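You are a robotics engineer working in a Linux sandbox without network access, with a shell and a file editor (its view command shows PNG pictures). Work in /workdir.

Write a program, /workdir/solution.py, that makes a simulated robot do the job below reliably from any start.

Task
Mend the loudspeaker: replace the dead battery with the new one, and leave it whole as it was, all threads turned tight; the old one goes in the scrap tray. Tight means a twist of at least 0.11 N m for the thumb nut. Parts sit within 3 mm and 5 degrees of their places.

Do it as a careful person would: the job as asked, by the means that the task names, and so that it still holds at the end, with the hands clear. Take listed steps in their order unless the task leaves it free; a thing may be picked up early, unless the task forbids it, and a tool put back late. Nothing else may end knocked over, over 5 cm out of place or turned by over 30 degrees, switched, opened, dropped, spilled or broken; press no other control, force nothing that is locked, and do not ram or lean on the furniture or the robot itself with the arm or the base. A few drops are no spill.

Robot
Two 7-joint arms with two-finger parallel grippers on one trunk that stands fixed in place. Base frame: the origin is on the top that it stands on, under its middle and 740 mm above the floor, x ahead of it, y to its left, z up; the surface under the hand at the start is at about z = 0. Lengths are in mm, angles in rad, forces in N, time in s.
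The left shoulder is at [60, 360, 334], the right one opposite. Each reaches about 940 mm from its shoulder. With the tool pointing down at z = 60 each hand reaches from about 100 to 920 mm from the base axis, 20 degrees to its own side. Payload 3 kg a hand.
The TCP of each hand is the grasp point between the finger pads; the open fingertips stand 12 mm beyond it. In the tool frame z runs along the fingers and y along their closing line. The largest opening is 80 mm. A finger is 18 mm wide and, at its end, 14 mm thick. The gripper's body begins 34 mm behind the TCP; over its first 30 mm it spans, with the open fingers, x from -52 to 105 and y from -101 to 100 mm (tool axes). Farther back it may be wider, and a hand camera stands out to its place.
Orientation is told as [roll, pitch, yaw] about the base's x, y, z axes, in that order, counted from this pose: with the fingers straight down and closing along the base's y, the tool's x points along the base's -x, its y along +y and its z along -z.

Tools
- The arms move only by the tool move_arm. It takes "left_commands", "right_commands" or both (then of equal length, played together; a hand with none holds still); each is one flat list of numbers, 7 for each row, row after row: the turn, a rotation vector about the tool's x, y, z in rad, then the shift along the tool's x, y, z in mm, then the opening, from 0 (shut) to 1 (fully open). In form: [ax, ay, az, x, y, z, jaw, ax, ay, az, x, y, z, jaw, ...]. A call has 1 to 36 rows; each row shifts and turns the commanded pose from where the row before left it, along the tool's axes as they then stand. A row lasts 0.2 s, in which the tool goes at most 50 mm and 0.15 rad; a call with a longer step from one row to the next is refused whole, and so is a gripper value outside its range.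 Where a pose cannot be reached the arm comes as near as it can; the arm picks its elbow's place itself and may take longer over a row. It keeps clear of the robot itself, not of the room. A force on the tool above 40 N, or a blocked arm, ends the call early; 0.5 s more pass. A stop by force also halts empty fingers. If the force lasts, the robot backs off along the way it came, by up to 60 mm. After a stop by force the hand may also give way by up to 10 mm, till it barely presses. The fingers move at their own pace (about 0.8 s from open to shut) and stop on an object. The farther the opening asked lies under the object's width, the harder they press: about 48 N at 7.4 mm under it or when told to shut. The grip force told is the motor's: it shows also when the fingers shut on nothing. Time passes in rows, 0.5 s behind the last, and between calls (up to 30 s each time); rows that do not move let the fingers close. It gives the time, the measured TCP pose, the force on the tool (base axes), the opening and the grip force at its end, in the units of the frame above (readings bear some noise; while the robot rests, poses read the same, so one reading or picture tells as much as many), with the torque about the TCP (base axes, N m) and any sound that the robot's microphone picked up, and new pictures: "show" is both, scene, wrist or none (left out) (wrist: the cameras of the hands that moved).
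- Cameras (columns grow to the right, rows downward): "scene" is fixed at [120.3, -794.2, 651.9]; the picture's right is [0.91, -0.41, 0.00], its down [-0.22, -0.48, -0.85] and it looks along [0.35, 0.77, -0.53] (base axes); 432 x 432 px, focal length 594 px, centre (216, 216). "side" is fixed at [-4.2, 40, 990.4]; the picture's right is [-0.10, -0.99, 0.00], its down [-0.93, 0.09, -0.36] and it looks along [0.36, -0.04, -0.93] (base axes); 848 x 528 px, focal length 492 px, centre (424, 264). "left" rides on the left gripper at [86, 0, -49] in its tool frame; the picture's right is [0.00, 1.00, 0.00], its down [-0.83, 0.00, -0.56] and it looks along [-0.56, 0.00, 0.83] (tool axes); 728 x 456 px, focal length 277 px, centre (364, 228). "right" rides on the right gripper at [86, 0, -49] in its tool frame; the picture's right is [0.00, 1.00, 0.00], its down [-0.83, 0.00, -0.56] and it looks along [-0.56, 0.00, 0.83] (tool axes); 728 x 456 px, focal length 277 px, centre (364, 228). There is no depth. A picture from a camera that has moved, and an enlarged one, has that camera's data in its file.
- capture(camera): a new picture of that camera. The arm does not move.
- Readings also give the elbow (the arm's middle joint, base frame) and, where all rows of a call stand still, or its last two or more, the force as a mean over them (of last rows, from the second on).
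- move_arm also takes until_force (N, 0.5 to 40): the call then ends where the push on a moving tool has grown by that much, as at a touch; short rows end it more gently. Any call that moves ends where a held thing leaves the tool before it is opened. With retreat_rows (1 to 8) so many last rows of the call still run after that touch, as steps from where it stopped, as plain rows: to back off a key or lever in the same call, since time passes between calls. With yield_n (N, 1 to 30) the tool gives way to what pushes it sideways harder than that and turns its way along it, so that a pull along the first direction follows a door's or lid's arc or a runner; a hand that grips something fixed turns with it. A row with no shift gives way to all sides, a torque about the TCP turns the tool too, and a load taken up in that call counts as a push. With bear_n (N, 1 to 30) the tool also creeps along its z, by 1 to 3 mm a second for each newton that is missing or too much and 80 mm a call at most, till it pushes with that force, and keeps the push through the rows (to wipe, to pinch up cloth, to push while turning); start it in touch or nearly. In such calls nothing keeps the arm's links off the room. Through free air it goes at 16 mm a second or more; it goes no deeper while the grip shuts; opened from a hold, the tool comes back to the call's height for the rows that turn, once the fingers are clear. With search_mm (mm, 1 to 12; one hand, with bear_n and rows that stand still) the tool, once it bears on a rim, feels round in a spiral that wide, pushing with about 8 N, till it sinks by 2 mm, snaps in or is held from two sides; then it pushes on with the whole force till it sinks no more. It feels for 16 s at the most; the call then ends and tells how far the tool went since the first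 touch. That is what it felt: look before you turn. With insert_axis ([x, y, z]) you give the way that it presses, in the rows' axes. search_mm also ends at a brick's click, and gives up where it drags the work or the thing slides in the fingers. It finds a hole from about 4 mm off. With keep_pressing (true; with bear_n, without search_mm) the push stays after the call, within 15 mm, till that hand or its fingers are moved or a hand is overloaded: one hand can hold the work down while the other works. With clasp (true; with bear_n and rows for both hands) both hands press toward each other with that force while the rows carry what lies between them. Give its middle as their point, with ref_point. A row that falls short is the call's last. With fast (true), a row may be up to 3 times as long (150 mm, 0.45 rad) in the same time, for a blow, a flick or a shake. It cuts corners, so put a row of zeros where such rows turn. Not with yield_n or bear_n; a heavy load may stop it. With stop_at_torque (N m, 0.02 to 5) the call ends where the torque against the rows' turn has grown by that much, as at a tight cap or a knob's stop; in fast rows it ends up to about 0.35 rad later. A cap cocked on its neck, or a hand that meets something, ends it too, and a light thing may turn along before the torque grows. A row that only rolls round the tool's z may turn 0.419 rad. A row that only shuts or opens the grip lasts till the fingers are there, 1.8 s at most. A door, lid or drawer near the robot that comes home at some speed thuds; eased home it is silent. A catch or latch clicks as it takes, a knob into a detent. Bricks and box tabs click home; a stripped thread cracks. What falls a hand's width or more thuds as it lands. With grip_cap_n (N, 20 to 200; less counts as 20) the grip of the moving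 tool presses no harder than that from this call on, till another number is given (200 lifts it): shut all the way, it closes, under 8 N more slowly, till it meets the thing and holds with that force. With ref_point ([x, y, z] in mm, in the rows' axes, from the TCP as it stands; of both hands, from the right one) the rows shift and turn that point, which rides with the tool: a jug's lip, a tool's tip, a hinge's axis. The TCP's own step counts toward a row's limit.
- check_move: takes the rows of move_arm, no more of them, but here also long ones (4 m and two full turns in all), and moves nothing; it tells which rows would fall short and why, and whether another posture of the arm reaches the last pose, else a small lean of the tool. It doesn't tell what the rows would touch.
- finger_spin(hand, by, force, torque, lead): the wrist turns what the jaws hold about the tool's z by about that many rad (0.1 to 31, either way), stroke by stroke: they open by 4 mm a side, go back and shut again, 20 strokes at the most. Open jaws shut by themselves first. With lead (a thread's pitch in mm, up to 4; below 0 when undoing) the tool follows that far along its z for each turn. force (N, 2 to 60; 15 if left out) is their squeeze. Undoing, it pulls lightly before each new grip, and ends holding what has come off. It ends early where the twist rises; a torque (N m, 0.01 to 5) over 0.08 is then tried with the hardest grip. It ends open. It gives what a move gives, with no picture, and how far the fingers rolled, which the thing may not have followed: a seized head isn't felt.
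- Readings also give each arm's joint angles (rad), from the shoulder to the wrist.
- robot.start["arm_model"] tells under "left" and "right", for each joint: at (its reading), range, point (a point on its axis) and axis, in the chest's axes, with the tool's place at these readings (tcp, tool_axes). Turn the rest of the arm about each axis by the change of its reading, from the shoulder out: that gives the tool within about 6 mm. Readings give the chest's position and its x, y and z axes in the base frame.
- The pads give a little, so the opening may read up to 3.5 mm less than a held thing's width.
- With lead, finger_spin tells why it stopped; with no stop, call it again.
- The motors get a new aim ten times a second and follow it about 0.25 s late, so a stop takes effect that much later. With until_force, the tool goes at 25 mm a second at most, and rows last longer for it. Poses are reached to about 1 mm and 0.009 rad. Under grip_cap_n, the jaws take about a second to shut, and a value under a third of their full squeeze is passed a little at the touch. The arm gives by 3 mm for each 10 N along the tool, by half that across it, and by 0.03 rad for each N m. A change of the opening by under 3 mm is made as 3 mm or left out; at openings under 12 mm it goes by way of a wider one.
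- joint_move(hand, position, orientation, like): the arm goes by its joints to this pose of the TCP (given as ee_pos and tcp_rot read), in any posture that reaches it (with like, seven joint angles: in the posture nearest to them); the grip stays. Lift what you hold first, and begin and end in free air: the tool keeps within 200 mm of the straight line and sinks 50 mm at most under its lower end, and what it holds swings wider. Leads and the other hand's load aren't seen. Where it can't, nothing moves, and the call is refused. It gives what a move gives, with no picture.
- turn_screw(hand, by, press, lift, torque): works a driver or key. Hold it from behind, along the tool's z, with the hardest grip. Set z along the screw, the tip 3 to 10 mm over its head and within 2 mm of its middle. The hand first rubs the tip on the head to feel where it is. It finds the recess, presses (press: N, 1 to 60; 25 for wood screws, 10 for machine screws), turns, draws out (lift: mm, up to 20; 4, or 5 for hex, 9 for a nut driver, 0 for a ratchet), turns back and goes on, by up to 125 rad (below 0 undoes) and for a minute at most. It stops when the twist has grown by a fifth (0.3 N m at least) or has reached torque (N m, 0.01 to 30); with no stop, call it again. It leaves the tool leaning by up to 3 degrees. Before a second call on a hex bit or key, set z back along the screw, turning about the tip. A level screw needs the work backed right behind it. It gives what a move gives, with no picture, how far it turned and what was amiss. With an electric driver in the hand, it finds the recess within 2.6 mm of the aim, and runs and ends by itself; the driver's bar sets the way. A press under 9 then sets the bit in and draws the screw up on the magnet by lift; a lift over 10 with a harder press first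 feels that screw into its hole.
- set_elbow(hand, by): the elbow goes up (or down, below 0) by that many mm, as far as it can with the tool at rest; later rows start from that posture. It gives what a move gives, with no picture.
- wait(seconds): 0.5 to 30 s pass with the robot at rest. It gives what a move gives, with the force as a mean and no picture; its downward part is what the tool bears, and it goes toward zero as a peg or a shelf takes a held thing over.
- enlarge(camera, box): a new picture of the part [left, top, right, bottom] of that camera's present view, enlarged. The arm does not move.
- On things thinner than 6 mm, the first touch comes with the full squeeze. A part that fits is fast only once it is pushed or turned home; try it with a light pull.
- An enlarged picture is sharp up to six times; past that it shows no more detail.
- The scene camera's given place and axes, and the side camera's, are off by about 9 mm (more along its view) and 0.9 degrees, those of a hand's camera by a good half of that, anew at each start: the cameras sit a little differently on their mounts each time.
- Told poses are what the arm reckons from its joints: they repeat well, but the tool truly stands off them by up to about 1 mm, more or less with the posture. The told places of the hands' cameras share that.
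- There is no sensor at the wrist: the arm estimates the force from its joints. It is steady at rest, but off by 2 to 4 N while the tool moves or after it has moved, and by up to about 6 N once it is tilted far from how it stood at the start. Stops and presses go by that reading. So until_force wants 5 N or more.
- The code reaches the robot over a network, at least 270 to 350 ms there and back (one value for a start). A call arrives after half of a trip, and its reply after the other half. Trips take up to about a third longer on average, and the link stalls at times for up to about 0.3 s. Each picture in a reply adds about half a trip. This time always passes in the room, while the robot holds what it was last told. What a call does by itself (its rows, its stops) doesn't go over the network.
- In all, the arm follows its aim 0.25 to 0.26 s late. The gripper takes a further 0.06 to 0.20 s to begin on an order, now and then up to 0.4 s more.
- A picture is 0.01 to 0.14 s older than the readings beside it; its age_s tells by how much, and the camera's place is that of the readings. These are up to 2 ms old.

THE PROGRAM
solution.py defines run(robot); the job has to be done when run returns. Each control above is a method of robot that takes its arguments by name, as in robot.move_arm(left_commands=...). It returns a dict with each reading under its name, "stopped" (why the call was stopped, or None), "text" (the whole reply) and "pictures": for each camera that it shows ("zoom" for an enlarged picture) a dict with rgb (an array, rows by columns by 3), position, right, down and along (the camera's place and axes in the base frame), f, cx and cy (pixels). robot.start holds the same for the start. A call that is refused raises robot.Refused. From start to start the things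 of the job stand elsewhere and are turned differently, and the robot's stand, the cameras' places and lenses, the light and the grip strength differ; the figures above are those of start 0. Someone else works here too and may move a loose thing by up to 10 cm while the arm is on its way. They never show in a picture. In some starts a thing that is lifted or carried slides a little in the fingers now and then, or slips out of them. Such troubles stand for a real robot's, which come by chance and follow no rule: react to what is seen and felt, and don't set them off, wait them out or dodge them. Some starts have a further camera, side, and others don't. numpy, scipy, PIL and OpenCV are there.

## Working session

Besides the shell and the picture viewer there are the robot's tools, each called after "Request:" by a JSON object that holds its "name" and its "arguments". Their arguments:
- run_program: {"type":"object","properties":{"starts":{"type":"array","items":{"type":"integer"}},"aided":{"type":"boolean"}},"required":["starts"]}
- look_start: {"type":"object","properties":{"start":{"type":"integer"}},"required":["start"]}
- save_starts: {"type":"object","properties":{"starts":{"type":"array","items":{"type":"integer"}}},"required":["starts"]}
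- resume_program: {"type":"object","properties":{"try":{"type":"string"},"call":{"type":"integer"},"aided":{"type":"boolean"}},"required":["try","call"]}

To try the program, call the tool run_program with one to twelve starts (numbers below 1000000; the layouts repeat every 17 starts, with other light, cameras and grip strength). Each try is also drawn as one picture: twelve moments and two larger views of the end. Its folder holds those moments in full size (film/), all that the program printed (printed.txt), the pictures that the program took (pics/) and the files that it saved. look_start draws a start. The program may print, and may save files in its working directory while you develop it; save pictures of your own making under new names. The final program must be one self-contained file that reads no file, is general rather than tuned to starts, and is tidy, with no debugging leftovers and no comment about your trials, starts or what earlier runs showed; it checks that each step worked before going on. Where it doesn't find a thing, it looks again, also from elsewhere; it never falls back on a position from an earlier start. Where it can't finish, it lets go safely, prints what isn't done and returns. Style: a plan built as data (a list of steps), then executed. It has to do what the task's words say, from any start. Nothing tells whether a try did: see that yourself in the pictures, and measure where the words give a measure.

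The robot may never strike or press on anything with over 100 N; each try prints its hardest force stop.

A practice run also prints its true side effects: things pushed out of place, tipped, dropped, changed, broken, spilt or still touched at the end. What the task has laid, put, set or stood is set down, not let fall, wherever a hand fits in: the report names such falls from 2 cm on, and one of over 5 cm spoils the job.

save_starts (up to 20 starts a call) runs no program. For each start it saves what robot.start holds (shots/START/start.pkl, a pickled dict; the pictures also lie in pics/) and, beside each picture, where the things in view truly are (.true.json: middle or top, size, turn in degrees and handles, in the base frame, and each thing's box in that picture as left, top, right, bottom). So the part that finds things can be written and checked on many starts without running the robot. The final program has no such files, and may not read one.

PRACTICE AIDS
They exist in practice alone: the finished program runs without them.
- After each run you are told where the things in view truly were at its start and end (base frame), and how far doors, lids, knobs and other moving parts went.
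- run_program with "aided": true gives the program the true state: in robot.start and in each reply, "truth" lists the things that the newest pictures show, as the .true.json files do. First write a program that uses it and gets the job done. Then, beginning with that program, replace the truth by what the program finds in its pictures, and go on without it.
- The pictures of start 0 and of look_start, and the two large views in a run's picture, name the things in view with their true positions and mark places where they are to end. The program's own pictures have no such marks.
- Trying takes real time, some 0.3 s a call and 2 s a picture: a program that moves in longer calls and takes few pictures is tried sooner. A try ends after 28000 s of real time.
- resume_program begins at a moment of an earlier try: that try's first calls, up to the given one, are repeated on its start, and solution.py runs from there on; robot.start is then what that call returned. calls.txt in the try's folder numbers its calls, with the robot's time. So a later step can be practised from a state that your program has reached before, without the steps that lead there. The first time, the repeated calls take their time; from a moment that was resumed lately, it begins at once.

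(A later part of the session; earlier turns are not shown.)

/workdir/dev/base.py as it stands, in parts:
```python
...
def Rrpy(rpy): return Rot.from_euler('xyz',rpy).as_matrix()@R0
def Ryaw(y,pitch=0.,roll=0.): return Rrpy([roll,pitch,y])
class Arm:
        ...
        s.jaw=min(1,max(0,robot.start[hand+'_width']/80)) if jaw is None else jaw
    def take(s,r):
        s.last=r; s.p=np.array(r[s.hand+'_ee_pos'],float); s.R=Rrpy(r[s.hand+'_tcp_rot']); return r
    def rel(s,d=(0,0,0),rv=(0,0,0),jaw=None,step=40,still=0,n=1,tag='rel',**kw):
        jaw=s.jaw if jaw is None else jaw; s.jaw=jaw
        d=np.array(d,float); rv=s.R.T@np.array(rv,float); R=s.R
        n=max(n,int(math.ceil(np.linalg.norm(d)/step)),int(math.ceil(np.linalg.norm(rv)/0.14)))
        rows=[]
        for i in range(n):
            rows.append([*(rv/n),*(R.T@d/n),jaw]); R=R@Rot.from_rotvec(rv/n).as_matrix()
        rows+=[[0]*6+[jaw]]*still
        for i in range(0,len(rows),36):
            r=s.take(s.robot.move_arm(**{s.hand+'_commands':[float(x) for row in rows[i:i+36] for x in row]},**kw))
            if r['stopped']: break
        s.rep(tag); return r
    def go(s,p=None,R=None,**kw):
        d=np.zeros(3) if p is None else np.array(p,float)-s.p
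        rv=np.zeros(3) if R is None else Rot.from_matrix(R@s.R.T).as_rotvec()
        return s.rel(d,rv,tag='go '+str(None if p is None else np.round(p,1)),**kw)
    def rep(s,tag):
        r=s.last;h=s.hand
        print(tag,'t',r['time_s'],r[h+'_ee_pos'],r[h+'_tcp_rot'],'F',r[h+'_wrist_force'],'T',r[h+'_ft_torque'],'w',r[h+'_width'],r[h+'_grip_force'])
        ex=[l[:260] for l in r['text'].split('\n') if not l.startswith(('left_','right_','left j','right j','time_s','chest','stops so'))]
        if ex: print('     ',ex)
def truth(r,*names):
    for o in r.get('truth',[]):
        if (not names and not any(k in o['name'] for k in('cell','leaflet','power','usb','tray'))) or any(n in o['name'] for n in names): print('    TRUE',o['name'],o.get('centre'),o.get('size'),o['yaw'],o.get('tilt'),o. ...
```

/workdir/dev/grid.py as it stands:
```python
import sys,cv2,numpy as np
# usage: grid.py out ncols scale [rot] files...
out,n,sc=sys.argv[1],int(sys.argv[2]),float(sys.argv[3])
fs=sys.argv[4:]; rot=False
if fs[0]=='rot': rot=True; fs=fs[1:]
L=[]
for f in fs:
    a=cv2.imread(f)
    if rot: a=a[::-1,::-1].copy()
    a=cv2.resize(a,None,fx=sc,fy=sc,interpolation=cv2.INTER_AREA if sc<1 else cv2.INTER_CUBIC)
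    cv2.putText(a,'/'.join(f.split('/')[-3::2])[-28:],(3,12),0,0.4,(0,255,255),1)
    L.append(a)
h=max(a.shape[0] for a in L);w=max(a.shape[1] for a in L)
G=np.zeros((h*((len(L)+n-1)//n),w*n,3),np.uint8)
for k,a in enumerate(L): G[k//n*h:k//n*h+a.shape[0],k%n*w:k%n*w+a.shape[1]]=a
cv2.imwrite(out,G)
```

Request:
{"name": "resume_program", "arguments": {"try": "007_start0", "call": 7, "aided": true}}

```text
start 0: the program ran to its end; ended at 29 s after 10 calls; force stops 0; side effects: sp cover is still touched; picture: runs/008_start0/film.png
truly, at the start (base frame, mm): new battery middle [201.0, -104.0, 5.0], turned -62.0 degrees; grille cover middle [318.0, 30.0, 40.0], turned -90.0 degrees; scrap tray top [366.0, -155.0, 4.0], turned -103.0 degrees; power bank sleeve middle [468.0, -425.0, 41.0], turned -90.0 degrees; leaflet middle [586.0, -18.0, 133.0], turned -95.0 degrees; upper cell spacer middle [403.0, -490.0, 12.0], turned -90.0 degrees; scrap tray middle [366.0, -155.0, 12.0], turned 77.0 degrees; round cell middle [258.0, -380.0, 36.0], turned -90.0 degrees; lower cell spacer middle [338.0, -490.0, 7.0], turned -90.0 degrees; round cell middle [258.0, -414.0, 36.0], turned -90.0 degrees; round cell middle [258.0, -448.0, 36.0], turned -90.0 degrees; round cell middle [258.0, -482.0, 36.0], turned -90.0 degrees; usb module middle [408.0, -605.0, 6.0], turned -90.0 degrees; leaflet middle [637.0, -690.0, 133.0], turned -90.0 degrees; round cell middle [258.0, -516.0, 36.0], turned -90.0 degrees
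truly, at the end (base frame, mm): new battery middle [201.0, -104.0, 5.0], turned -62.0 degrees; grille cover middle [320.0, 30.0, 43.0], turned -90.0 degrees; scrap tray top [366.0, -155.0, 4.0], turned -103.0 degrees; speaker back shell middle [319.0, 30.0, 28.0], turned -90.0 degrees; scrap tray middle [366.0, -155.0, 12.0], turned 77.0 degrees; leaflet middle [586.0, -18.0, 133.0], turned -95.0 degrees; round cell middle [258.0, -380.0, 36.0], turned -90.0 degrees; round cell middle [258.0, -414.0, 36.0], turned -90.0 degrees
rel t 15.8 [317.7, 30.2, 45.3] [-0.007, -0.001, 1.571] F [1.7, -1.1, -0.8] T [0.06, 0.11, -0.01] w 57.4 47.5
rel t 17.2 [318.6, 29.7, 45.2] [-0.007, -0.001, 1.569] F [-1.4, 0.9, -1.1] T [0.07, 0.15, -0.08] w 57.4 48.1
rel t 18.7 [318.7, 29.8, 45.3] [-0.003, -0.002, 1.569] F [-4.3, -1.4, 0.3] T [0.1, 0.22, -0.1] w 57.4 47.9
rel t 20.1 [319.0, 29.8, 45.4] [0.002, -0.002, 1.571] F [-9.1, -2.7, 1.8] T [0.11, 0.38, -0.1] w 57.4 47.3
rel t 21.5 [319.0, 29.9, 45.4] [0.002, -0.002, 1.571] F [-9.1, -2.5, 1.8] T [0.1, 0.38, -0.1] w 57.4 48.1
rel t 23.0 [319.1, 29.9, 45.5] [0.003, -0.002, 1.571] F [-7.6, 1.0, -1.9] T [0.08, 0.42, -0.09] w 57.4 48.2
rel t 24.4 [319.0, 29.9, 45.5] [0.002, -0.002, 1.571] F [-4.6, 0.9, -5.0] T [0.1, 0.39, -0.06] w 57.4 48.2
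rel t 25.9 [319.0, 29.9, 45.5] [0.002, -0.002, 1.571] F [-4.8, 0.8, -4.8] T [0.11, 0.39, -0.06] w 57.4 48.4
rel t 27.3 [319.8, 30.0, 48.2] [0.0, -0.002, 1.573] F [-4.8, 0.1, -1.4] T [0.1, 0.23, -0.14] w 57.4 48.2
      ['heard: pop']
rel t 28.8 [319.8, 30.0, 48.2] [0.0, -0.002, 1.573] F [-4.8, 0.2, -1.4] T [0.09, 0.24, -0.14] w 57.4 48.2
    TRUE grille cover [320.0, 30.0, 43.0] [150.0, 58.0, 41.0] -90.0 0 [22.0, 63.0] 
    TRUE speaker back shell [319.0, 30.0, 28.0] [150.0, 58.0, 50.0] -90.0 1 [3.0, 54.0]
```

```bash
cd /workdir; cat dev/base.py > solution.py; cat >> solution.py <<'E'
def run(robot):
    R=Arm(robot,'right',0.55)
    R.rel([-4,0,0],still=2)
    R.rel([0,0,50],n=5)
    R.go([200,100,95],Ryaw(H));R.go([200,100,35],Ryaw(H))
    R.rel([0,0,-15],until_force=6,n=6)
    R.go(jaw=1,still=4); R.rel([0,0,80])
    r=R.go([318,30,100],Ryaw(H),show='wrist'); truth(r)
    r=R.go([318,30,100],Ryaw(0),show='wrist'); truth(r)
    robot.enlarge(camera='right',box=[210,130,520,324])
    robot.enlarge(camera='right',box=[420,170,540,245])
    r=R.go([318,30,100],Ryaw(0,-0.55),show='wrist')
    robot.enlarge(camera='right',box=[150,0,580,270])
E
```

```text
(no output)
```

Request:
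{"name": "resume_program", "arguments": {"try": "008_start0", "call": 17, "aided": true}}

```text
start 0: the program ran to its end; ended at 50 s after 13 calls; force stops 0; side effects: none; picture: runs/009_start0/film.png
truly, at the start (base frame, mm): new battery middle [201.0, -104.0, 5.0], turned -62.0 degrees; grille cover middle [318.0, 30.0, 40.0], turned -90.0 degrees; scrap tray top [366.0, -155.0, 4.0], turned -103.0 degrees; power bank sleeve middle [468.0, -425.0, 41.0], turned -90.0 degrees; leaflet middle [586.0, -18.0, 133.0], turned -95.0 degrees; upper cell spacer middle [403.0, -490.0, 12.0], turned -90.0 degrees; scrap tray middle [366.0, -155.0, 12.0], turned 77.0 degrees; round cell middle [258.0, -380.0, 36.0], turned -90.0 degrees; lower cell spacer middle [338.0, -490.0, 7.0], turned -90.0 degrees; round cell middle [258.0, -414.0, 36.0], turned -90.0 degrees; round cell middle [258.0, -448.0, 36.0], turned -90.0 degrees; round cell middle [258.0, -482.0, 36.0], turned -90.0 degrees; usb module middle [408.0, -605.0, 6.0], turned -90.0 degrees; leaflet middle [637.0, -690.0, 133.0], turned -90.0 degrees; round cell middle [258.0, -516.0, 36.0], turned -90.0 degrees
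truly, at the end (base frame, mm): new battery middle [201.0, -104.0, 5.0], turned -62.0 degrees; amplifier board middle [318.0, 30.0, 33.0], turned -90.0 degrees; driver plate middle [318.0, 30.0, 39.0], turned -90.0 degrees; thumb nut middle [318.0, 88.0, 51.0], turned -90.0 degrees; thumb nut middle [318.0, -28.0, 51.0], turned -90.0 degrees; grille cover middle [201.0, 100.0, 21.0], turned -90.0 degrees; dead battery middle [319.0, 30.0, 23.0], turned -90.0 degrees; scrap tray top [366.0, -155.0, 4.0], turned -103.0 degrees; speaker back shell middle [318.0, 30.0, 28.0], turned -90.0 degrees; scrap tray middle [366.0, -155.0, 12.0], turned 77.0 degrees; leaflet middle [586.0, -18.0, 133.0], turned -95.0 degrees; round cell middle [258.0, -380.0, 36.0], turned -90.0 degrees
rel t 30.4 [318.7, 30.3, 49.1] [-0.007, -0.002, 1.571] F [1.5, -0.1, -1.5] T [0.02, 0.18, -0.05] w 57.4 48.2
rel t 32.2 [318.3, 29.4, 99.0] [-0.007, -0.002, 1.571] F [-0.7, -0.7, 0.3] T [0.04, -0.04, -0.11] w 57.4 48.4
go [200 100  95] t 33.9 [200.0, 100.2, 95.3] [0.002, -0.005, 1.574] F [1.1, -0.8, -0.3] T [0.12, 0.22, -0.09] w 57.4 48.2
go [200 100  35] t 35.1 [200.4, 99.6, 34.8] [0.005, 0.002, 1.565] F [1.8, -1.9, 0.2] T [0.18, 0.23, -0.04] w 57.4 47.3
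rel t 37.2 [200.6, 100.1, 26.3] [0.0, -0.002, 1.566] F [0.7, -0.8, 0.7] T [0.12, 0.0, 0.07] w 57.4 48.1
      ["stopped in row 6 (right hand): the force on the tool changed by as much as was asked; the commanded pose now lies on the row's line, as far along as the tool got"]
go None t 39.4 [200.6, 100.1, 26.3] [0.0, -0.002, 1.564] F [0.9, -0.9, 0.1] T [0.08, 0.02, 0.05] w 80.0 0.1
rel t 40.7 [200.7, 100.1, 106.6] [0.0, -0.003, 1.564] F [1.8, -1.2, -0.1] T [0.11, 0.3, 0.0] w 80.0 0.0
go [318  30 100] t 42.3 [318.0, 30.8, 99.7] [0.007, 0.005, 1.58] F [-1.2, -0.6, 0.4] T [-0.01, -0.03, -0.06] w 80.0 0.0
    TRUE new battery [201.0, -104.0, 5.0] [50.0, 34.0, 10.0] -62.0 0 [0.0, 10.0] 
    TRUE driver plate [318.0, 30.0, 39.0] [136.0, 46.0, 16.0] -90.0 0 [31.0, 47.0] 
    TRUE thumb nut [318.0, 88.0, 51.0] [18.0, 17.0, 10.0] -90.0 0 [47.0, 56.0] 
    TRUE thumb nut [318.0, -28.0, 51.0] [18.0, 17.0, 10.0] -90.0 0 [47.0, 56.0] 
    TRUE grille cover [201.0, 100.0, 21.0] [150.0, 58.0, 41.0] -90.0 0 [0.0, 41.0] 
    TRUE speaker back shell [318.0, 30.0, 28.0] [150.0, 58.0, 50.0] -90.0 0 [3.0, 53.0] 
go [318  30 100] t 45.7 [318.4, 29.7, 100.0] [0.0, -0.009, -0.009] F [0.3, -1.4, -0.5] T [0.21, 0.11, -0.02] w 80.0 0.1
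    TRUE new battery [201.0, -104.0, 5.0] [50.0, 34.0, 10.0] -62.0 0 [0.0, 10.0] 
    TRUE amplifier board [318.0, 30.0, 33.0] [132.0, 44.0, 9.0] -90.0 0 [29.0, 38.0] 
    TRUE driver plate [318.0, 30.0, 39.0] [136.0, 46.0, 16.0] -90.0 0 [31.0, 47.0] 
    TRUE thumb nut [318.0, 88.0, 51.0] [18.0, 17.0, 10.0] -90.0 0 [47.0, 56.0] 
    TRUE thumb nut [318.0, -28.0, 51.0] [18.0, 17.0, 10.0] -90.0 0 [47.0, 56.0] 
    TRUE grille cover [201.0, 100.0, 21.0] [150.0, 58.0, 41.0] -90.0 0 [0.0, 41.0] 
    TRUE dead battery [319.0, 30.0, 23.0] [50.0, 34.0, 10.0] -90.0 0 [18.0, 28.0] 
    TRUE speaker back shell [318.0, 30.0, 28.0] [150.0, 58.0, 50.0] -90.0 0 [3.0, 53.0] 
go [318  30 100] t 48.8 [317.9, 29.7, 100.5] [0.005, -0.543, -0.002] F [0.6, -1.5, 0.3] T [0.14, 0.01, 0.04] w 80.0 0.1
```

```bash
cd /workdir; python3 dev/grid.py v/a.png 2 1 $(ls runs/009_start0/pics/*{zoom,right}.png | sort )
```

```text
(no output)
```

View /workdir/v/a.png

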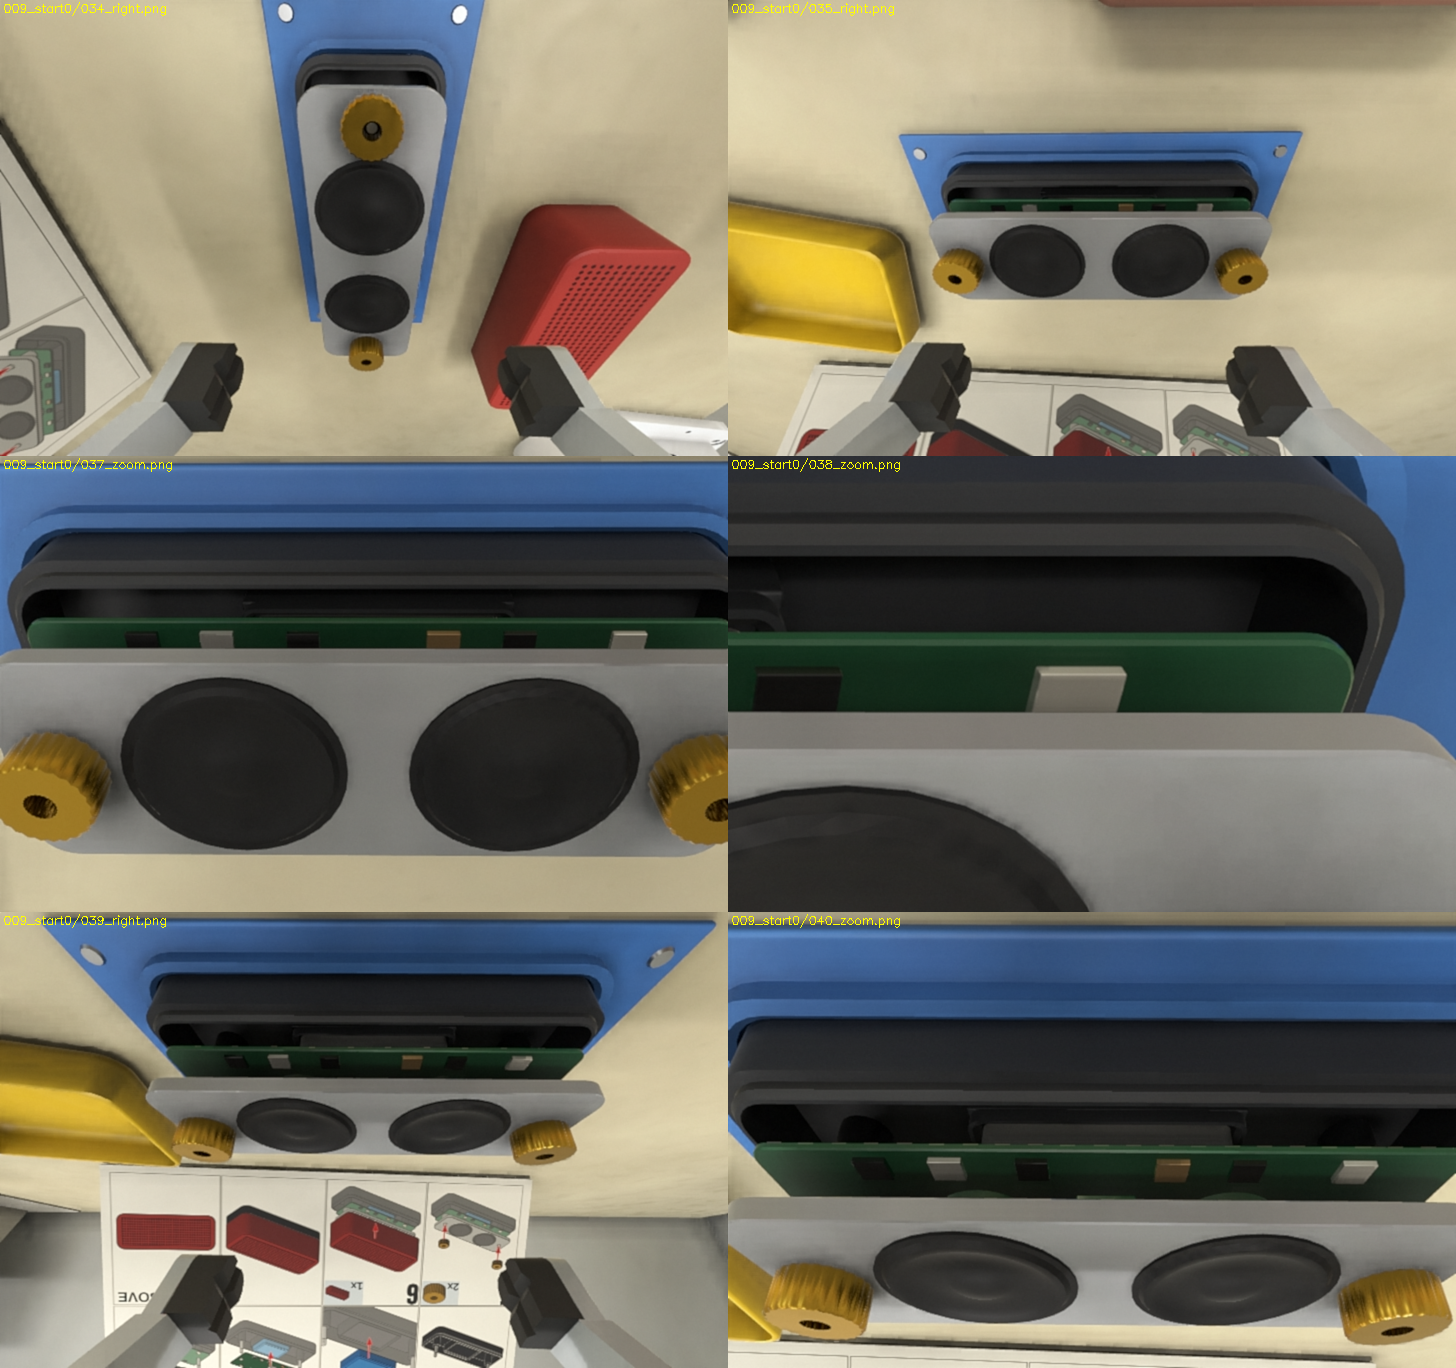

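```bash
cd /workdir; python3 - <<'E'
s=open('dev/base.py').read()
s=s.replace("""    def take(s,r):
        s.last=r; s.p=np.array(r[s.hand+'_ee_pos'],float); s.R=Rrpy(r[s.hand+'_tcp_rot']); return r
""","""    def take(s,r,sync=True):
        s.last=r; s.mp=np.array(r[s.hand+'_ee_pos'],float); s.mR=Rrpy(r[s.hand+'_tcp_rot'])
        if sync: s.p,s.R=s.mp.copy(),s.mR.copy()
        return r
    def spin(s,**kw):
        r=s.take(s.robot.finger_spin(hand=s.hand,**kw)); s.rep('spin %s'%kw); return r
""")
s=s.replace("""            r=s.take(s.robot.move_arm(**{s.hand+'_commands':[float(x) for row in rows[i:i+36] for x in row]},**kw))
            if r['stopped']: break
""","""            r=s.take(s.robot.move_arm(**{s.hand+'_commands':[float(x) for row in rows[i:i+36] for x in row]},**kw),False)
            if r['stopped']: break
        s.p=s.p+d; s.R=R
        if r['stopped'] or 'out of reach' in r['text'] or 'bear_n' in kw or 'yield_n' in kw: s.take(r)
""")
s=s.replace("[l[:260] for l","[l[:400] for l")
open('dev/base.py','w').write(s)
E
cat dev/base.py > solution.py; cat >> solution.py <<'E'
def run(robot):
    R=Arm(robot,'right',1)
    R.go([318,-28,100],Ryaw(H),jaw=0.4)
    r=R.go([318,-28,60.5],Ryaw(H),show='wrist')
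    r=R.go(jaw=0.1,still=4,show='wrist')
    robot.enlarge(camera='right',box=[300,330,440,420])
    r=R.spin(by=-6.3,lead=-1.0); R.jaw=r['right_width']/80; truth(robot.capture(camera='right'),'nut','shell')
    r=R.spin(by=-6.3,lead=-1.0); truth(robot.capture(camera='right'),'nut','shell')
    r=R.spin(by=-12,lead=-1.0); truth(robot.capture(camera='right'),'nut','shell')
E
```

```text
(no output)
```

Request:
{"name": "resume_program", "arguments": {"try": "009_start0", "call": 25, "aided": true}}

```text
start 0: the program ran to its end; ended at 166 s after 10 calls; force stops 0; side effects: none; picture: runs/010_start0/film.png
truly, at the start (base frame, mm): new battery middle [201.0, -104.0, 5.0], turned -62.0 degrees; grille cover middle [318.0, 30.0, 40.0], turned -90.0 degrees; scrap tray top [366.0, -155.0, 4.0], turned -103.0 degrees; power bank sleeve middle [468.0, -425.0, 41.0], turned -90.0 degrees; leaflet middle [586.0, -18.0, 133.0], turned -95.0 degrees; upper cell spacer middle [403.0, -490.0, 12.0], turned -90.0 degrees; scrap tray middle [366.0, -155.0, 12.0], turned 77.0 degrees; round cell middle [258.0, -380.0, 36.0], turned -90.0 degrees; lower cell spacer middle [338.0, -490.0, 7.0], turned -90.0 degrees; round cell middle [258.0, -414.0, 36.0], turned -90.0 degrees; round cell middle [258.0, -448.0, 36.0], turned -90.0 degrees; round cell middle [258.0, -482.0, 36.0], turned -90.0 degrees; usb module middle [408.0, -605.0, 6.0], turned -90.0 degrees; leaflet middle [637.0, -690.0, 133.0], turned -90.0 degrees; round cell middle [258.0, -516.0, 36.0], turned -90.0 degrees
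truly, at the end (base frame, mm): new battery middle [201.0, -104.0, 5.0], turned -62.0 degrees; amplifier board middle [318.0, 30.0, 34.0], turned -90.0 degrees; driver plate middle [318.0, 30.0, 39.0], turned -90.0 degrees; thumb nut middle [318.0, -28.0, 55.0], turned -121.0 degrees; grille cover middle [201.0, 100.0, 21.0], turned -90.0 degrees; scrap tray top [366.0, -155.0, 4.0], turned -103.0 degrees; speaker back shell middle [318.0, 30.0, 28.0], turned -90.0 degrees; scrap tray middle [366.0, -155.0, 12.0], turned 77.0 degrees; leaflet middle [586.0, -18.0, 133.0], turned -95.0 degrees; round cell middle [258.0, -380.0, 36.0], turned -90.0 degrees; round cell middle [258.0, -414.0, 36.0], turned -90.0 degrees; power bank sleeve middle [468.0, -425.0, 41.0], turned -90.0 degrees
go [318 -28 100] t 44.2 [317.5, -28.1, 100.3] [-0.003, 0.002, 1.569] F [1.2, -1.2, -0.1] T [0.16, 0.18, -0.12] w 32.0 0.1
go [318.  -28.   60.5] t 45.3 [317.4, -28.5, 61.1] [-0.003, 0.003, 1.569] F [1.3, -2.2, -1.4] T [0.28, 0.21, -0.04] w 32.0 0.0
go None t 47.6 [317.7, -28.7, 61.2] [-0.003, 0.002, 1.569] F [2.0, -1.9, -1.1] T [0.3, 0.25, -0.06] w 16.3 40.4
spin {'by': -6.3, 'lead': -1.0} t 72.3 [318.0, -28.6, 62.3] [0.007, 0.002, -1.557] F [0.3, -1.4, 0.5] T [0.2, 0.09, -0.09] w 26.9 0.1
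      ['fingers rolled: -6.301', 'strokes: 3']
    TRUE thumb nut [318.0, -28.0, 52.0] [18.0, 17.0, 10.0] -90.0 0 [47.0, 57.0] 
    TRUE speaker back shell [318.0, 30.0, 28.0] [150.0, 58.0, 50.0] -90.0 0 [3.0, 53.0] 
spin {'by': -6.3, 'lead': -1.0} t 105.4 [317.7, -28.5, 63.2] [0.005, 0.005, -1.533] F [-2.1, -0.8, 1.8] T [0.13, -0.25, -0.03] w 27.8 0.1
      ['fingers rolled: -6.301', 'strokes: 3']
    TRUE thumb nut [318.0, -28.0, 53.0] [18.0, 17.0, 10.0] -89.0 0 [48.0, 58.0] 
    TRUE speaker back shell [318.0, 30.0, 28.0] [150.0, 58.0, 50.0] -90.0 0 [3.0, 53.0] 
spin {'by': -12, 'lead': -1.0} t 165.7 [318.6, -27.9, 66.0] [-0.012, 0.013, -2.103] F [1.6, 0.7, -1.0] T [-0.2, 0.16, 0.04] w 27.5 0.1
      ['fingers rolled: -12.008', 'strokes: 5']
    TRUE thumb nut [318.0, -28.0, 55.0] [18.0, 17.0, 10.0] -121.0 0 [50.0, 59.0] 
    TRUE speaker back shell [318.0, 30.0, 28.0] [150.0, 58.0, 50.0] -90.0 0 [3.0, 53.0]
```

```bash
cd /workdir; cat dev/base.py > solution.py; cat >> solution.py <<'E'
def run(robot):
    R=Arm(robot,'right')
    r=R.spin(by=-25,lead=-0.8); truth(robot.capture(camera='right'),'nut','shell')
    print(r['text'])
E
```

```text
(no output)
```

Request:
{"name": "resume_program", "arguments": {"try": "010_start0", "call": 35, "aided": true}}

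```text
start 0: the program ran to its end; ended at 224 s after 2 calls; force stops 0; side effects: sp nut1 is still touched; picture: runs/011_start0/film.png
truly, at the start (base frame, mm): new battery middle [201.0, -104.0, 5.0], turned -62.0 degrees; grille cover middle [318.0, 30.0, 40.0], turned -90.0 degrees; scrap tray top [366.0, -155.0, 4.0], turned -103.0 degrees; power bank sleeve middle [468.0, -425.0, 41.0], turned -90.0 degrees; leaflet middle [586.0, -18.0, 133.0], turned -95.0 degrees; upper cell spacer middle [403.0, -490.0, 12.0], turned -90.0 degrees; scrap tray middle [366.0, -155.0, 12.0], turned 77.0 degrees; round cell middle [258.0, -380.0, 36.0], turned -90.0 degrees; lower cell spacer middle [338.0, -490.0, 7.0], turned -90.0 degrees; round cell middle [258.0, -414.0, 36.0], turned -90.0 degrees; round cell middle [258.0, -448.0, 36.0], turned -90.0 degrees; round cell middle [258.0, -482.0, 36.0], turned -90.0 degrees; usb module middle [408.0, -605.0, 6.0], turned -90.0 degrees; leaflet middle [637.0, -690.0, 133.0], turned -90.0 degrees; round cell middle [258.0, -516.0, 36.0], turned -90.0 degrees
truly, at the end (base frame, mm): new battery middle [201.0, -104.0, 5.0], turned -62.0 degrees; amplifier board middle [318.0, 30.0, 34.0], turned -90.0 degrees; driver plate middle [318.0, 30.0, 39.0], turned -90.0 degrees; thumb nut middle [318.0, -28.0, 61.0], turned -71.0 degrees; grille cover middle [201.0, 100.0, 21.0], turned -90.0 degrees; scrap tray top [366.0, -155.0, 4.0], turned -103.0 degrees; speaker back shell middle [318.0, 30.0, 28.0], turned -90.0 degrees; scrap tray middle [366.0, -155.0, 12.0], turned 77.0 degrees; leaflet middle [586.0, -18.0, 133.0], turned -95.0 degrees; round cell middle [258.0, -380.0, 36.0],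 turned -90.0 degrees; round cell middle [258.0, -414.0, 36.0], turned -90.0 degrees; power bank sleeve middle [468.0, -425.0, 41.0], turned -90.0 degrees; round cell middle [258.0, -448.0, 36.0], turned -90.0 degrees
spin {'by': -25, 'lead': -0.8} t 223.7 [318.0, -28.1, 72.8] [-0.012, 0.014, -1.225] F [0.7, 0.7, -1.1] T [-0.12, 0.05, -0.17] w 16.5 17.4
      ['fingers rolled: -13.439', 'strokes: 5', 'stopped: it has come off its thread and is still held']
    TRUE thumb nut [318.0, 88.0, 51.0] [18.0, 17.0, 10.0] -90.0 0 [47.0, 56.0] 
    TRUE thumb nut [318.0, -28.0, 61.0] [18.0, 17.0, 10.0] -71.0 0 [56.0, 66.0] 
    TRUE speaker back shell [318.0, 30.0, 28.0] [150.0, 58.0, 50.0] -90.0 0 [3.0, 53.0] 
time_s: 223.7
left_ee_pos: [450.5, 399.8, 380.7]
left_tcp_rot: [0.0, 0.0, 0.0]
left_wrist_force: [-0.2, -0.7, 0.1]
left_ft_torque: [0.13, -0.07, -0.16]
left_width: 80.0
left_grip_force: 0.1
left_joint angles: [0.08, -0.52, -0.159, 2.454, -0.084, 1.204, -0.028]
left_elbow: [-24.9, 380.1, 649.1]
right_ee_pos: [318.0, -28.1, 72.8]
right_tcp_rot: [-0.012, 0.014, -1.225]
right_wrist_force: [0.7, 0.7, -1.1]
right_ft_torque: [-0.12, 0.05, -0.17]
right_width: 16.5
right_grip_force: 17.4
right_joint angles: [-0.384, 0.583, 1.11, 2.559, -1.068, 0.579, -3.416]
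right_elbow: [277.9, -368.0, 578.0]
chest position: [0.1, -0.0, 334.0]
chest axes: [[1.0, 0.0, 0.0], [0.0, 1.0, 0.0], [0.0, 0.0, 1.0]]
fingers rolled: -13.439
strokes: 5
stopped: it has come off its thread and is still held
```

```bash
cd /workdir; ls -l --time-style=full-iso runs/*/solution.py runs/*/film.png | awk '{print $7,$9}' | sort; cat dev/base.py > solution.py; cat >> solution.py <<'E'
def own_stroke(R,a,dz,shut,openj,n=None):
    n=int(math.ceil(abs(a)/0.41))
    rows=[[0,0,0,0,0,0,shut]]+[[0,0,a/n,0,0,0,shut]]*n+[[0]*6+[shut]]+[[0,0,0,0,0,dz,openj]]+[[0]*6+[openj]]+[[0,0,-a/n,0,0,0,openj]]*n+[[0]*6+[openj]]
    r=R.take(R.robot.move_arm(right_commands=[float(x) for q in rows for x in q])); R.rep('stroke')
def run(robot):
    R=Arm(robot,'right',0.16)
    R.rel([0,0,10])
    R.go([318,-28,85],Ryaw(math.pi)); R.go([318,-28,85],Ryaw(H))
    R.go([250,-60,80]); R.go([250,-60,20])
    R.rel([0,0,-12],until_force=5,n=6); R.go(jaw=0.4,still=2); r=R.rel([0,0,70],show='wrist'); truth(r,'nut')
    R.go([318,88,85],Ryaw(0.6),jaw=0.33); R.go([318,88,60.5])
    for i in range(6): own_stroke(R,-4.5,-0.57,0.15,0.33)
    truth(robot.capture(camera='right'),'nut','shell')
    r=R.spin(by=-25,lead=-0.8); truth(robot.capture(camera='right'),'nut','shell')
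E
```

```text
00:00:00.000000000 runs/002_start0/film.png
00:00:00.000000000 runs/003_start0/film.png
00:00:00.000000000 runs/004_start0/film.png
00:00:00.000000000 runs/005_start0/film.png
00:00:00.000000000 runs/006_start0/film.png
00:00:00.000000000 runs/007_start0/film.png
00:00:00.000000000 runs/008_start0/film.png
00:00:00.000000000 runs/009_start0/film.png
00:00:00.000000000 runs/010_start0/film.png
00:00:00.000000000 runs/011_start0/film.png
07:03:46.853296404 runs/002_start0/solution.py
07:05:05.667233635 runs/003_start0/solution.py
07:07:15.700800171 runs/004_start0/solution.py
07:10:13.827476450 runs/005_start0/solution.py
07:12:30.829886579 runs/006_start0/solution.py
07:17:05.303979277 runs/007_start0/solution.py
07:19:22.030057244 runs/008_start0/solution.py
07:21:08.531189023 runs/009_start0/solution.py
07:23:04.376252925 runs/010_start0/solution.py
07:28:21.328095040 runs/011_start0/solution.py
```

Request:
{"name": "resume_program", "arguments": {"try": "011_start0", "call": 37, "aided": true}}

```text
start 0: the program ran to its end; ended at 336 s after 19 calls; force stops 0; side effects: none; picture: runs/012_start0/film.png
truly, at the start (base frame, mm): new battery middle [201.0, -104.0, 5.0], turned -62.0 degrees; grille cover middle [318.0, 30.0, 40.0], turned -90.0 degrees; scrap tray top [366.0, -155.0, 4.0], turned -103.0 degrees; power bank sleeve middle [468.0, -425.0, 41.0], turned -90.0 degrees; leaflet middle [586.0, -18.0, 133.0], turned -95.0 degrees; upper cell spacer middle [403.0, -490.0, 12.0], turned -90.0 degrees; scrap tray middle [366.0, -155.0, 12.0], turned 77.0 degrees; round cell middle [258.0, -380.0, 36.0], turned -90.0 degrees; lower cell spacer middle [338.0, -490.0, 7.0], turned -90.0 degrees; round cell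 middle [258.0, -414.0, 36.0], turned -90.0 degrees; round cell middle [258.0, -448.0, 36.0], turned -90.0 degrees; round cell middle [258.0, -482.0, 36.0], turned -90.0 degrees; usb module middle [408.0, -605.0, 6.0], turned -90.0 degrees; leaflet middle [637.0, -690.0, 133.0], turned -90.0 degrees; round cell middle [258.0, -516.0, 36.0], turned -90.0 degrees
truly, at the end (base frame, mm): new battery middle [201.0, -104.0, 5.0], turned -62.0 degrees; amplifier board middle [318.0, 30.0, 34.0], turned -90.0 degrees; driver plate middle [318.0, 30.0, 39.0], turned -90.0 degrees; thumb nut middle [318.0, 88.0, 56.0], turned 79.0 degrees; thumb nut middle [250.0, -61.0, 5.0], turned 89.0 degrees; grille cover middle [201.0, 100.0, 21.0], turned -90.0 degrees; scrap tray top [366.0, -155.0, 4.0], turned -103.0 degrees; speaker back shell middle [318.0, 30.0, 28.0], turned -90.0 degrees; scrap tray middle [366.0, -155.0, 12.0], turned 77.0 degrees; leaflet middle [586.0, -18.0, 133.0], turned -95.0 degrees
80] t 234.1 [249.9, -60.8, 79.8] [-0.002, 0.004, 1.572] F [0.0, -0.4, -1.2] T [0.08, 0.15, 0.07] w 16.5 20.5
go [250 -60  20] t 235.3 [250.1, -60.6, 19.5] [-0.003, 0.002, 1.572] F [-0.2, 0.2, -0.3] T [-0.06, -0.06, 0.1] w 16.5 21.0
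rel t 236.9 [249.9, -60.7, 16.8] [-0.002, 0.002, 1.572] F [0.4, 0.9, 0.4] T [-0.15, -0.06, 0.04] w 16.5 21.1
      ["stopped in row 4 (right hand): the force on the tool changed by as much as was asked; the commanded pose now lies on the row's line, as far along as the tool got"]
go None t 238.5 [249.8, -60.7, 16.7] [-0.002, 0.002, 1.572] F [0.1, 1.2, -0.2] T [-0.14, -0.06, 0.04] w 32.5 0.1
rel t 239.9 [250.0, -61.0, 87.0] [-0.002, 0.0, 1.573] F [1.3, -1.2, -0.4] T [0.06, 0.22, -0.1] w 32.5 0.1
    TRUE thumb nut [318.0, 88.0, 51.0] [18.0, 17.0, 10.0] -90.0 0 [47.0, 56.0] 
    TRUE thumb nut [250.0, -61.0, 5.0] [18.0, 17.0, 10.0] 89.0 0 [0.0, 10.0] 
go [318  88  85] t 242.3 [318.1, 89.0, 85.0] [0.003, 0.003, 0.599] F [-0.8, -1.0, -1.6] T [0.04, -0.07, -0.05] w 26.6 0.1
go [318.   88.   60.5] t 243.4 [318.3, 87.8, 60.3] [0.003, 0.002, 0.602] F [0.2, -1.7, -1.7] T [0.17, 0.01, 0.12] w 26.6 0.0
stroke t 250.1 [318.4, 88.3, 61.7] [0.003, 0.005, 0.601] F [1.8, 1.7, 1.2] T [-0.21, 0.2, 0.09] w 26.1 0.0
stroke t 256.8 [318.5, 88.4, 62.1] [0.005, 0.002, 0.599] F [0.6, -1.6, 1.0] T [0.13, 0.08, 0.0] w 26.9 0.0
stroke t 263.4 [318.0, 88.5, 63.0] [0.0, 0.002, 0.597] F [0.3, 1.7, -1.6] T [-0.18, 0.05, -0.07] w 26.6 0.1
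stroke t 270.2 [318.1, 88.5, 63.5] [0.007, 0.002, 0.602] F [2.0, 1.0, -1.0] T [-0.15, 0.29, -0.02] w 26.6 0.1
stroke t 277.1 [318.5, 88.6, 63.4] [0.002, 0.002, 0.599] F [1.5, -0.4, 0.7] T [0.02, 0.14, -0.13] w 26.6 0.1
stroke t 283.9 [318.1, 87.7, 64.5] [0.006, -0.002, 0.602] F [-1.0, -0.1, -0.9] T [-0.04, -0.08, -0.1] w 26.6 0.1
    TRUE thumb nut [318.0, 88.0, 55.0] [18.0, 17.0, 10.0] 6.0 0 [50.0, 60.0] 
    TRUE thumb nut [250.0, -61.0, 5.0] [18.0, 17.0, 10.0] 89.0 0 [0.0, 10.0] 
    TRUE speaker back shell [318.0, 30.0, 28.0] [150.0, 58.0, 50.0] -90.0 0 [3.0, 53.0] 
spin {'by': -25, 'lead': -0.8} t 335.3 [318.5, 87.4, 74.6] [0.006, 0.005, -1.146] F [1.6, 0.9, -1.9] T [-0.11, 0.14, 0.01] w 4.2 0.1
      ['fingers rolled: -13.963', 'strokes: 5', 'stopped: the grip shut on nothing']
    TRUE thumb nut [318.0, 88.0, 56.0] [18.0, 17.0, 10.0] 79.0 0 [51.0, 61.0] 
    TRUE thumb nut [250.0, -61.0, 5.0] [18.0, 17.0, 10.0] 89.0 0 [0.0, 10.0] 
    TRUE speaker back shell [318.0, 30.0, 28.0] [150.0, 58.0, 50.0] -90.0 0 [3.0, 53.0]
```

```bash
cd /workdir; cat dev/base.py > solution.py; cat >> solution.py <<'E'
def down(R,x,y,z,jaw):
    R.go([x,y,95]); R.go([x,y,z+5]); R.rel([0,0,-10],until_force=5,n=5); R.go(jaw=jaw,still=2); r=R.rel([0,0,70],show='wrist'); truth(r,'nut','plate','board')
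def run(robot):
    R=Arm(robot,'right',0.33)
    R.go([318,88,85],Ryaw(math.pi)); R.go([318,88,85],Ryaw(H)); R.go([318,88,63.8])
    R.go(jaw=0.1,still=3); R.rel([0,0,8],n=4,show='wrist');robot.enlarge(camera='right',box=[310,350,430,425]); R.rel([0,0,20])
    down(R,250,-20,16.5,0.4)
    R.go([318,30,95],jaw=0.72,show='wrist'); R.go([318,30,52]); r=R.go(jaw=0.48,still=4,show='wrist'); 
    r=R.rel([0,0,30],n=10,show='wrist'); truth(r,'plate','board','shell')
    down(R,400,200,21,0.72)
    r=R.go([318,30,85],jaw=0.5,show='wrist')
    r=R.go([318,30,85],Ryaw(0),show='wrist')
    robot.enlarge(camera='right',box=[190,150,540,370])
E
```

```text
(no output)
```

Request:
{"name": "resume_program", "arguments": {"try": "012_start0", "call": 56, "aided": true}}

```text
start 0: the program ran to its end; ended at 379 s after 24 calls; force stops 0; side effects: none; picture: runs/013_start0/film.png
truly, at the start (base frame, mm): new battery middle [201.0, -104.0, 5.0], turned -62.0 degrees; grille cover middle [318.0, 30.0, 40.0], turned -90.0 degrees; scrap tray top [366.0, -155.0, 4.0], turned -103.0 degrees; power bank sleeve middle [468.0, -425.0, 41.0], turned -90.0 degrees; leaflet middle [586.0, -18.0, 133.0], turned -95.0 degrees; upper cell spacer middle [403.0, -490.0, 12.0], turned -90.0 degrees; scrap tray middle [366.0, -155.0, 12.0], turned 77.0 degrees; round cell middle [258.0, -380.0, 36.0], turned -90.0 degrees; lower cell spacer middle [338.0, -490.0, 7.0], turned -90.0 degrees; round cell middle [258.0, -414.0, 36.0], turned -90.0 degrees; round cell middle [258.0, -448.0, 36.0], turned -90.0 degrees; round cell middle [258.0, -482.0, 36.0], turned -90.0 degrees; usb module middle [408.0, -605.0, 6.0], turned -90.0 degrees; leaflet middle [637.0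, -690.0, 133.0], turned -90.0 degrees; round cell middle [258.0, -516.0, 36.0], turned -90.0 degrees
truly, at the end (base frame, mm): new battery middle [201.0, -104.0, 5.0], turned -62.0 degrees; amplifier board middle [318.0, 30.0, 34.0], turned -90.0 degrees; driver plate middle [400.0, 200.0, 8.0], turned -90.0 degrees; thumb nut middle [251.0, -20.0, 5.0], turned 79.0 degrees; thumb nut middle [250.0, -61.0, 5.0], turned 89.0 degrees; grille cover middle [201.0, 100.0, 21.0], turned -90.0 degrees; dead battery middle [318.0, 30.0, 23.0], turned -90.0 degrees; scrap tray top [366.0, -155.0, 4.0], turned -103.0 degrees; speaker back shell middle [318.0, 30.0, 28.0], turned -90.0 degrees; scrap tray middle [366.0, -155.0, 12.0], turned 77.0 degrees; leaflet middle [586.0, -18.0, 133.0], turned -95.0 degrees; round cell middle [258.0, -380.0, 36.0], turned -90.0 degrees; round cell middle [258.0, -414.0, 36.0], turned -90.0 degrees
.7, 0.8] T [-0.05, 0.18, -0.02] w 31.8 0.0
rel t 356.5 [250.6, -21.0, 88.2] [0.0, -0.004, 1.569] F [0.8, -0.3, -2.2] T [-0.01, 0.15, -0.22] w 31.8 0.1
    TRUE amplifier board [318.0, 30.0, 34.0] [132.0, 44.0, 9.0] -90.0 0 [29.0, 38.0] 
    TRUE driver plate [318.0, 30.0, 39.0] [136.0, 46.0, 16.0] -90.0 0 [31.0, 47.0] 
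    TRUE thumb nut [251.0, -20.0, 5.0] [18.0, 17.0, 10.0] 79.0 0 [0.0, 10.0] 
    TRUE thumb nut [250.0, -61.0, 5.0] [18.0, 17.0, 10.0] 89.0 0 [0.0, 10.0] 
go [318  30  95] t 358.1 [318.1, 29.3, 94.6] [0.002, 0.0, 1.569] F [1.8, 0.5, -1.6] T [-0.15, 0.2, 0.03] w 57.8 0.0
go [318  30  52] t 359.5 [318.2, 29.7, 51.7] [0.0, 0.0, 1.569] F [0.4, -1.4, -2.3] T [0.09, 0.16, -0.01] w 57.8 0.1
go None t 361.5 [317.7, 29.8, 51.5] [0.0, -0.002, 1.569] F [0.8, -1.3, -2.4] T [0.1, 0.19, -0.02] w 45.4 46.9
rel t 364.5 [317.9, 29.6, 81.4] [-0.002, -0.002, 1.569] F [-1.4, 0.8, -4.1] T [-0.11, -0.14, -0.15] w 45.4 47.0
    TRUE amplifier board [318.0, 30.0, 34.0] [132.0, 44.0, 9.0] -90.0 0 [29.0, 38.0] 
    TRUE driver plate [318.0, 30.0, 69.0] [136.0, 46.0, 16.0] -90.0 0 [60.0, 77.0] 
    TRUE speaker back shell [318.0, 30.0, 28.0] [150.0, 58.0, 50.0] -90.0 0 [3.0, 53.0] 
go [400 200  95] t 366.5 [399.3, 199.5, 94.3] [-0.002, 0.0, 1.569] F [0.6, -0.6, 0.2] T [-0.05, 0.03, -0.16] w 45.4 46.7
go [400 200  26] t 367.7 [399.7, 199.4, 25.6] [-0.002, -0.002, 1.567] F [1.2, -1.1, -1.7] T [0.04, 0.13, -0.09] w 45.4 47.0
rel t 369.7 [399.9, 200.1, 20.9] [0.0, -0.002, 1.569] F [1.4, 0.8, 0.5] T [0.15, 0.19, -0.09] w 45.4 47.8
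      ["stopped in row 5 (right hand): the force on the tool changed by as much as was asked; the commanded pose now lies on the row's line, as far along as the tool got"]
go None t 371.3 [399.5, 199.3, 21.1] [0.0, -0.004, 1.569] F [1.6, 0.7, -0.1] T [0.02, 0.15, -0.08] w 57.4 0.1
rel t 372.7 [398.9, 199.4, 90.1] [-0.002, -0.004, 1.569] F [0.9, 0.4, -2.1] T [-0.13, 0.13, 0.01] w 57.4 0.0
    TRUE amplifier board [318.0, 30.0, 34.0] [132.0, 44.0, 9.0] -90.0 0 [29.0, 38.0] 
    TRUE driver plate [400.0, 200.0, 8.0] [136.0, 46.0, 16.0] -90.0 0 [0.0, 16.0] 
    TRUE thumb nut [251.0, -20.0, 5.0] [18.0, 17.0, 10.0] 79.0 0 [0.0, 10.0] 
    TRUE thumb nut [250.0, -61.0, 5.0] [18.0, 17.0, 10.0] 89.0 0 [0.0, 10.0] 
go [318  30  85] t 374.7 [318.2, 29.0, 85.0] [-0.004, -0.005, 1.567] F [-0.6, 0.0, 1.1] T [0.01, -0.02, -0.07] w 40.3 0.0
go [318  30  85] t 378.1 [318.0, 29.1, 85.2] [-0.005, -0.002, 0.0] F [-0.1, -1.1, -1.9] T [0.14, 0.08, -0.08] w 40.3 0.0
```

```bash
cd /workdir; cat runs/013_start0/printed.txt | cut -c1-200 | head -30;  python3 dev/grid.py v/a.png 3 0.8 $(ls runs/013_start0/pics/*{zoom,right}.png | sort )
```

```text
go [318  88  85] t 339.6 [318.6, 87.3, 84.7] [0.002, -0.002, 3.142] F [0.0, 0.7, -0.3] T [0.0, 0.02, -0.06] w 25.9 0.1
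go [318  88  85] t 342.8 [318.8, 87.7, 85.2] [0.002, -0.004, 1.573] F [-0.6, 0.1, -1.2] T [-0.03, 0.05, 0.0] w 25.9 0.0
go [318.   88.   63.8] t 343.8 [318.9, 87.8, 64.3] [0.002, -0.002, 1.576] F [0.7, 1.1, -0.5] T [-0.17, 0.05, -0.04] w 25.9 0.0
go None t 345.7 [318.4, 87.1, 64.1] [0.002, -0.002, 1.576] F [1.2, 1.6, -0.2] T [-0.16, 0.16, -0.06] w 16.8 42.8
rel t 347.3 [318.3, 86.7, 72.0] [0.002, -0.002, 1.576] F [-0.6, 1.1, -0.2] T [-0.1, 0.02, -0.09] w 16.8 42.1
rel t 349.1 [318.5, 87.4, 91.6] [0.002, -0.002, 1.576] F [1.4, -1.7, -1.5] T [0.09, 0.28, -0.23] w 16.8 42.5
go [250 -20  95] t 350.7 [250.5, -21.4, 95.1] [0.002, -0.002, 1.574] F [-0.2, -0.8, 0.3] T [0.08, 0.09, -0.08] w 16.8 42.3
go [250.  -20.   21.5] t 352.1 [250.4, -20.6, 21.2] [0.0, -0.002, 1.569] F [1.5, 0.8, 0.9] T [-0.05, 0.15, 0.05] w 16.8 42.7
rel t 353.6 [250.8, -20.1, 18.4] [-0.002, -0.002, 1.569] F [0.9, 0.5, 0.5] T [0.0, 0.13, -0.06] w 16.8 42.0
      ["stopped in row 4 (right hand): the force on the tool changed by as much as was asked; the commanded pose now lies on the row's line, as far along as the tool got"]
go None t 355.2 [250.7, -20.6, 18.4] [-0.002, -0.002, 1.569] F [0.9, 0.7, 0.8] T [-0.05, 0.18, -0.02] w 31.8 0.0
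rel t 356.5 [250.6, -21.0, 88.2] [0.0, -0.004, 1.569] F [0.8, -0.3, -2.2] T [-0.01, 0.15, -0.22] w 31.8 0.1
    TRUE amplifier board [318.0, 30.0, 34.0] [132.0, 44.0, 9.0] -90.0 0 [29.0, 38.0] 
    TRUE driver plate [318.0, 30.0, 39.0] [136.0, 46.0, 16.0] -90.0 0 [31.0, 47.0] 
    TRUE thumb nut [251.0, -20.0, 5.0] [18.0, 17.0, 10.0] 79.0 0 [0.0, 10.0] 
    TRUE thumb nut [250.0, -61.0, 5.0] [18.0, 17.0, 10.0] 89.0 0 [0.0, 10.0] 
go [318  30  95] t 358.1 [318.1, 29.3, 94.6] [0.002, 0.0, 1.569] F [1.8, 0.5, -1.6] T [-0.15, 0.2, 0.03] w 57.8 0.0
go [318  30  52] t 359.5 [318.2, 29.7, 51.7] [0.0, 0.0, 1.569] F [0.4, -1.4, -2.3] T [0.09, 0.16, -0.01] w 57.8 0.1
go None t 361.5 [317.7, 29.8, 51.5] [0.0, -0.002, 1.569] F [0.8, -1.3, -2.4] T [0.1, 0.19, -0.02] w 45.4 46.9
rel t 364.5 [317.9, 29.6, 81.4] [-0.002, -0.002, 1.569] F [-1.4, 0.8, -4.1] T [-0.11, -0.14, -0.15] w 45.4 47.0
    TRUE amplifier board [318.0, 30.0, 34.0] [132.0, 44.0, 9.0] -90.0 0 [29.0, 38.0] 
    TRUE driver plate [318.0, 30.0, 69.0] [136.0, 46.0, 16.0] -90.0 0 [60.0, 77.0] 
    TRUE speaker back shell [318.0, 30.0, 28.0] [150.0, 58.0, 50.0] -90.0 0 [3.0, 53.0] 
go [400 200  95] t 366.5 [399.3, 199.5, 94.3] [-0.002, 0.0, 1.569] F [0.6, -0.6, 0.2] T [-0.05, 0.03, -0.16] w 45.4 46.7
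go [400 200  26] t 367.7 [399.7, 199.4, 25.6] [-0.002, -0.002, 1.567] F [1.2, -1.1, -1.7] T [0.04, 0.13, -0.09] w 45.4 47.0
rel t 369.7 [399.9, 200.1, 20.9] [0.0, -0.002, 1.569] F [1.4, 0.8, 0.5] T [0.15, 0.19, -0.09] w 45.4 47.8
      ["stopped in row 5 (right hand): the force on the tool changed by as much as was asked; the commanded pose now lies on the row's line, as far along as the tool got"]
go None t 371.3 [399.5, 199.3, 21.1] [0.0, -0.004, 1.569] F [1.6, 0.7, -0.1] T [0.02, 0.15, -0.08] w 57.4 0.1
rel t 372.7 [398.9, 199.4, 90.1] [-0.002, -0.004, 1.569] F [0.9, 0.4, -2.1] T [-0.13, 0.13, 0.01] w 57.4 0.0
    TRUE amplifier board [318.0, 30.0, 34.0] [132.0, 44.0, 9.0] -90.0 0 [29.0, 38.0] 
```

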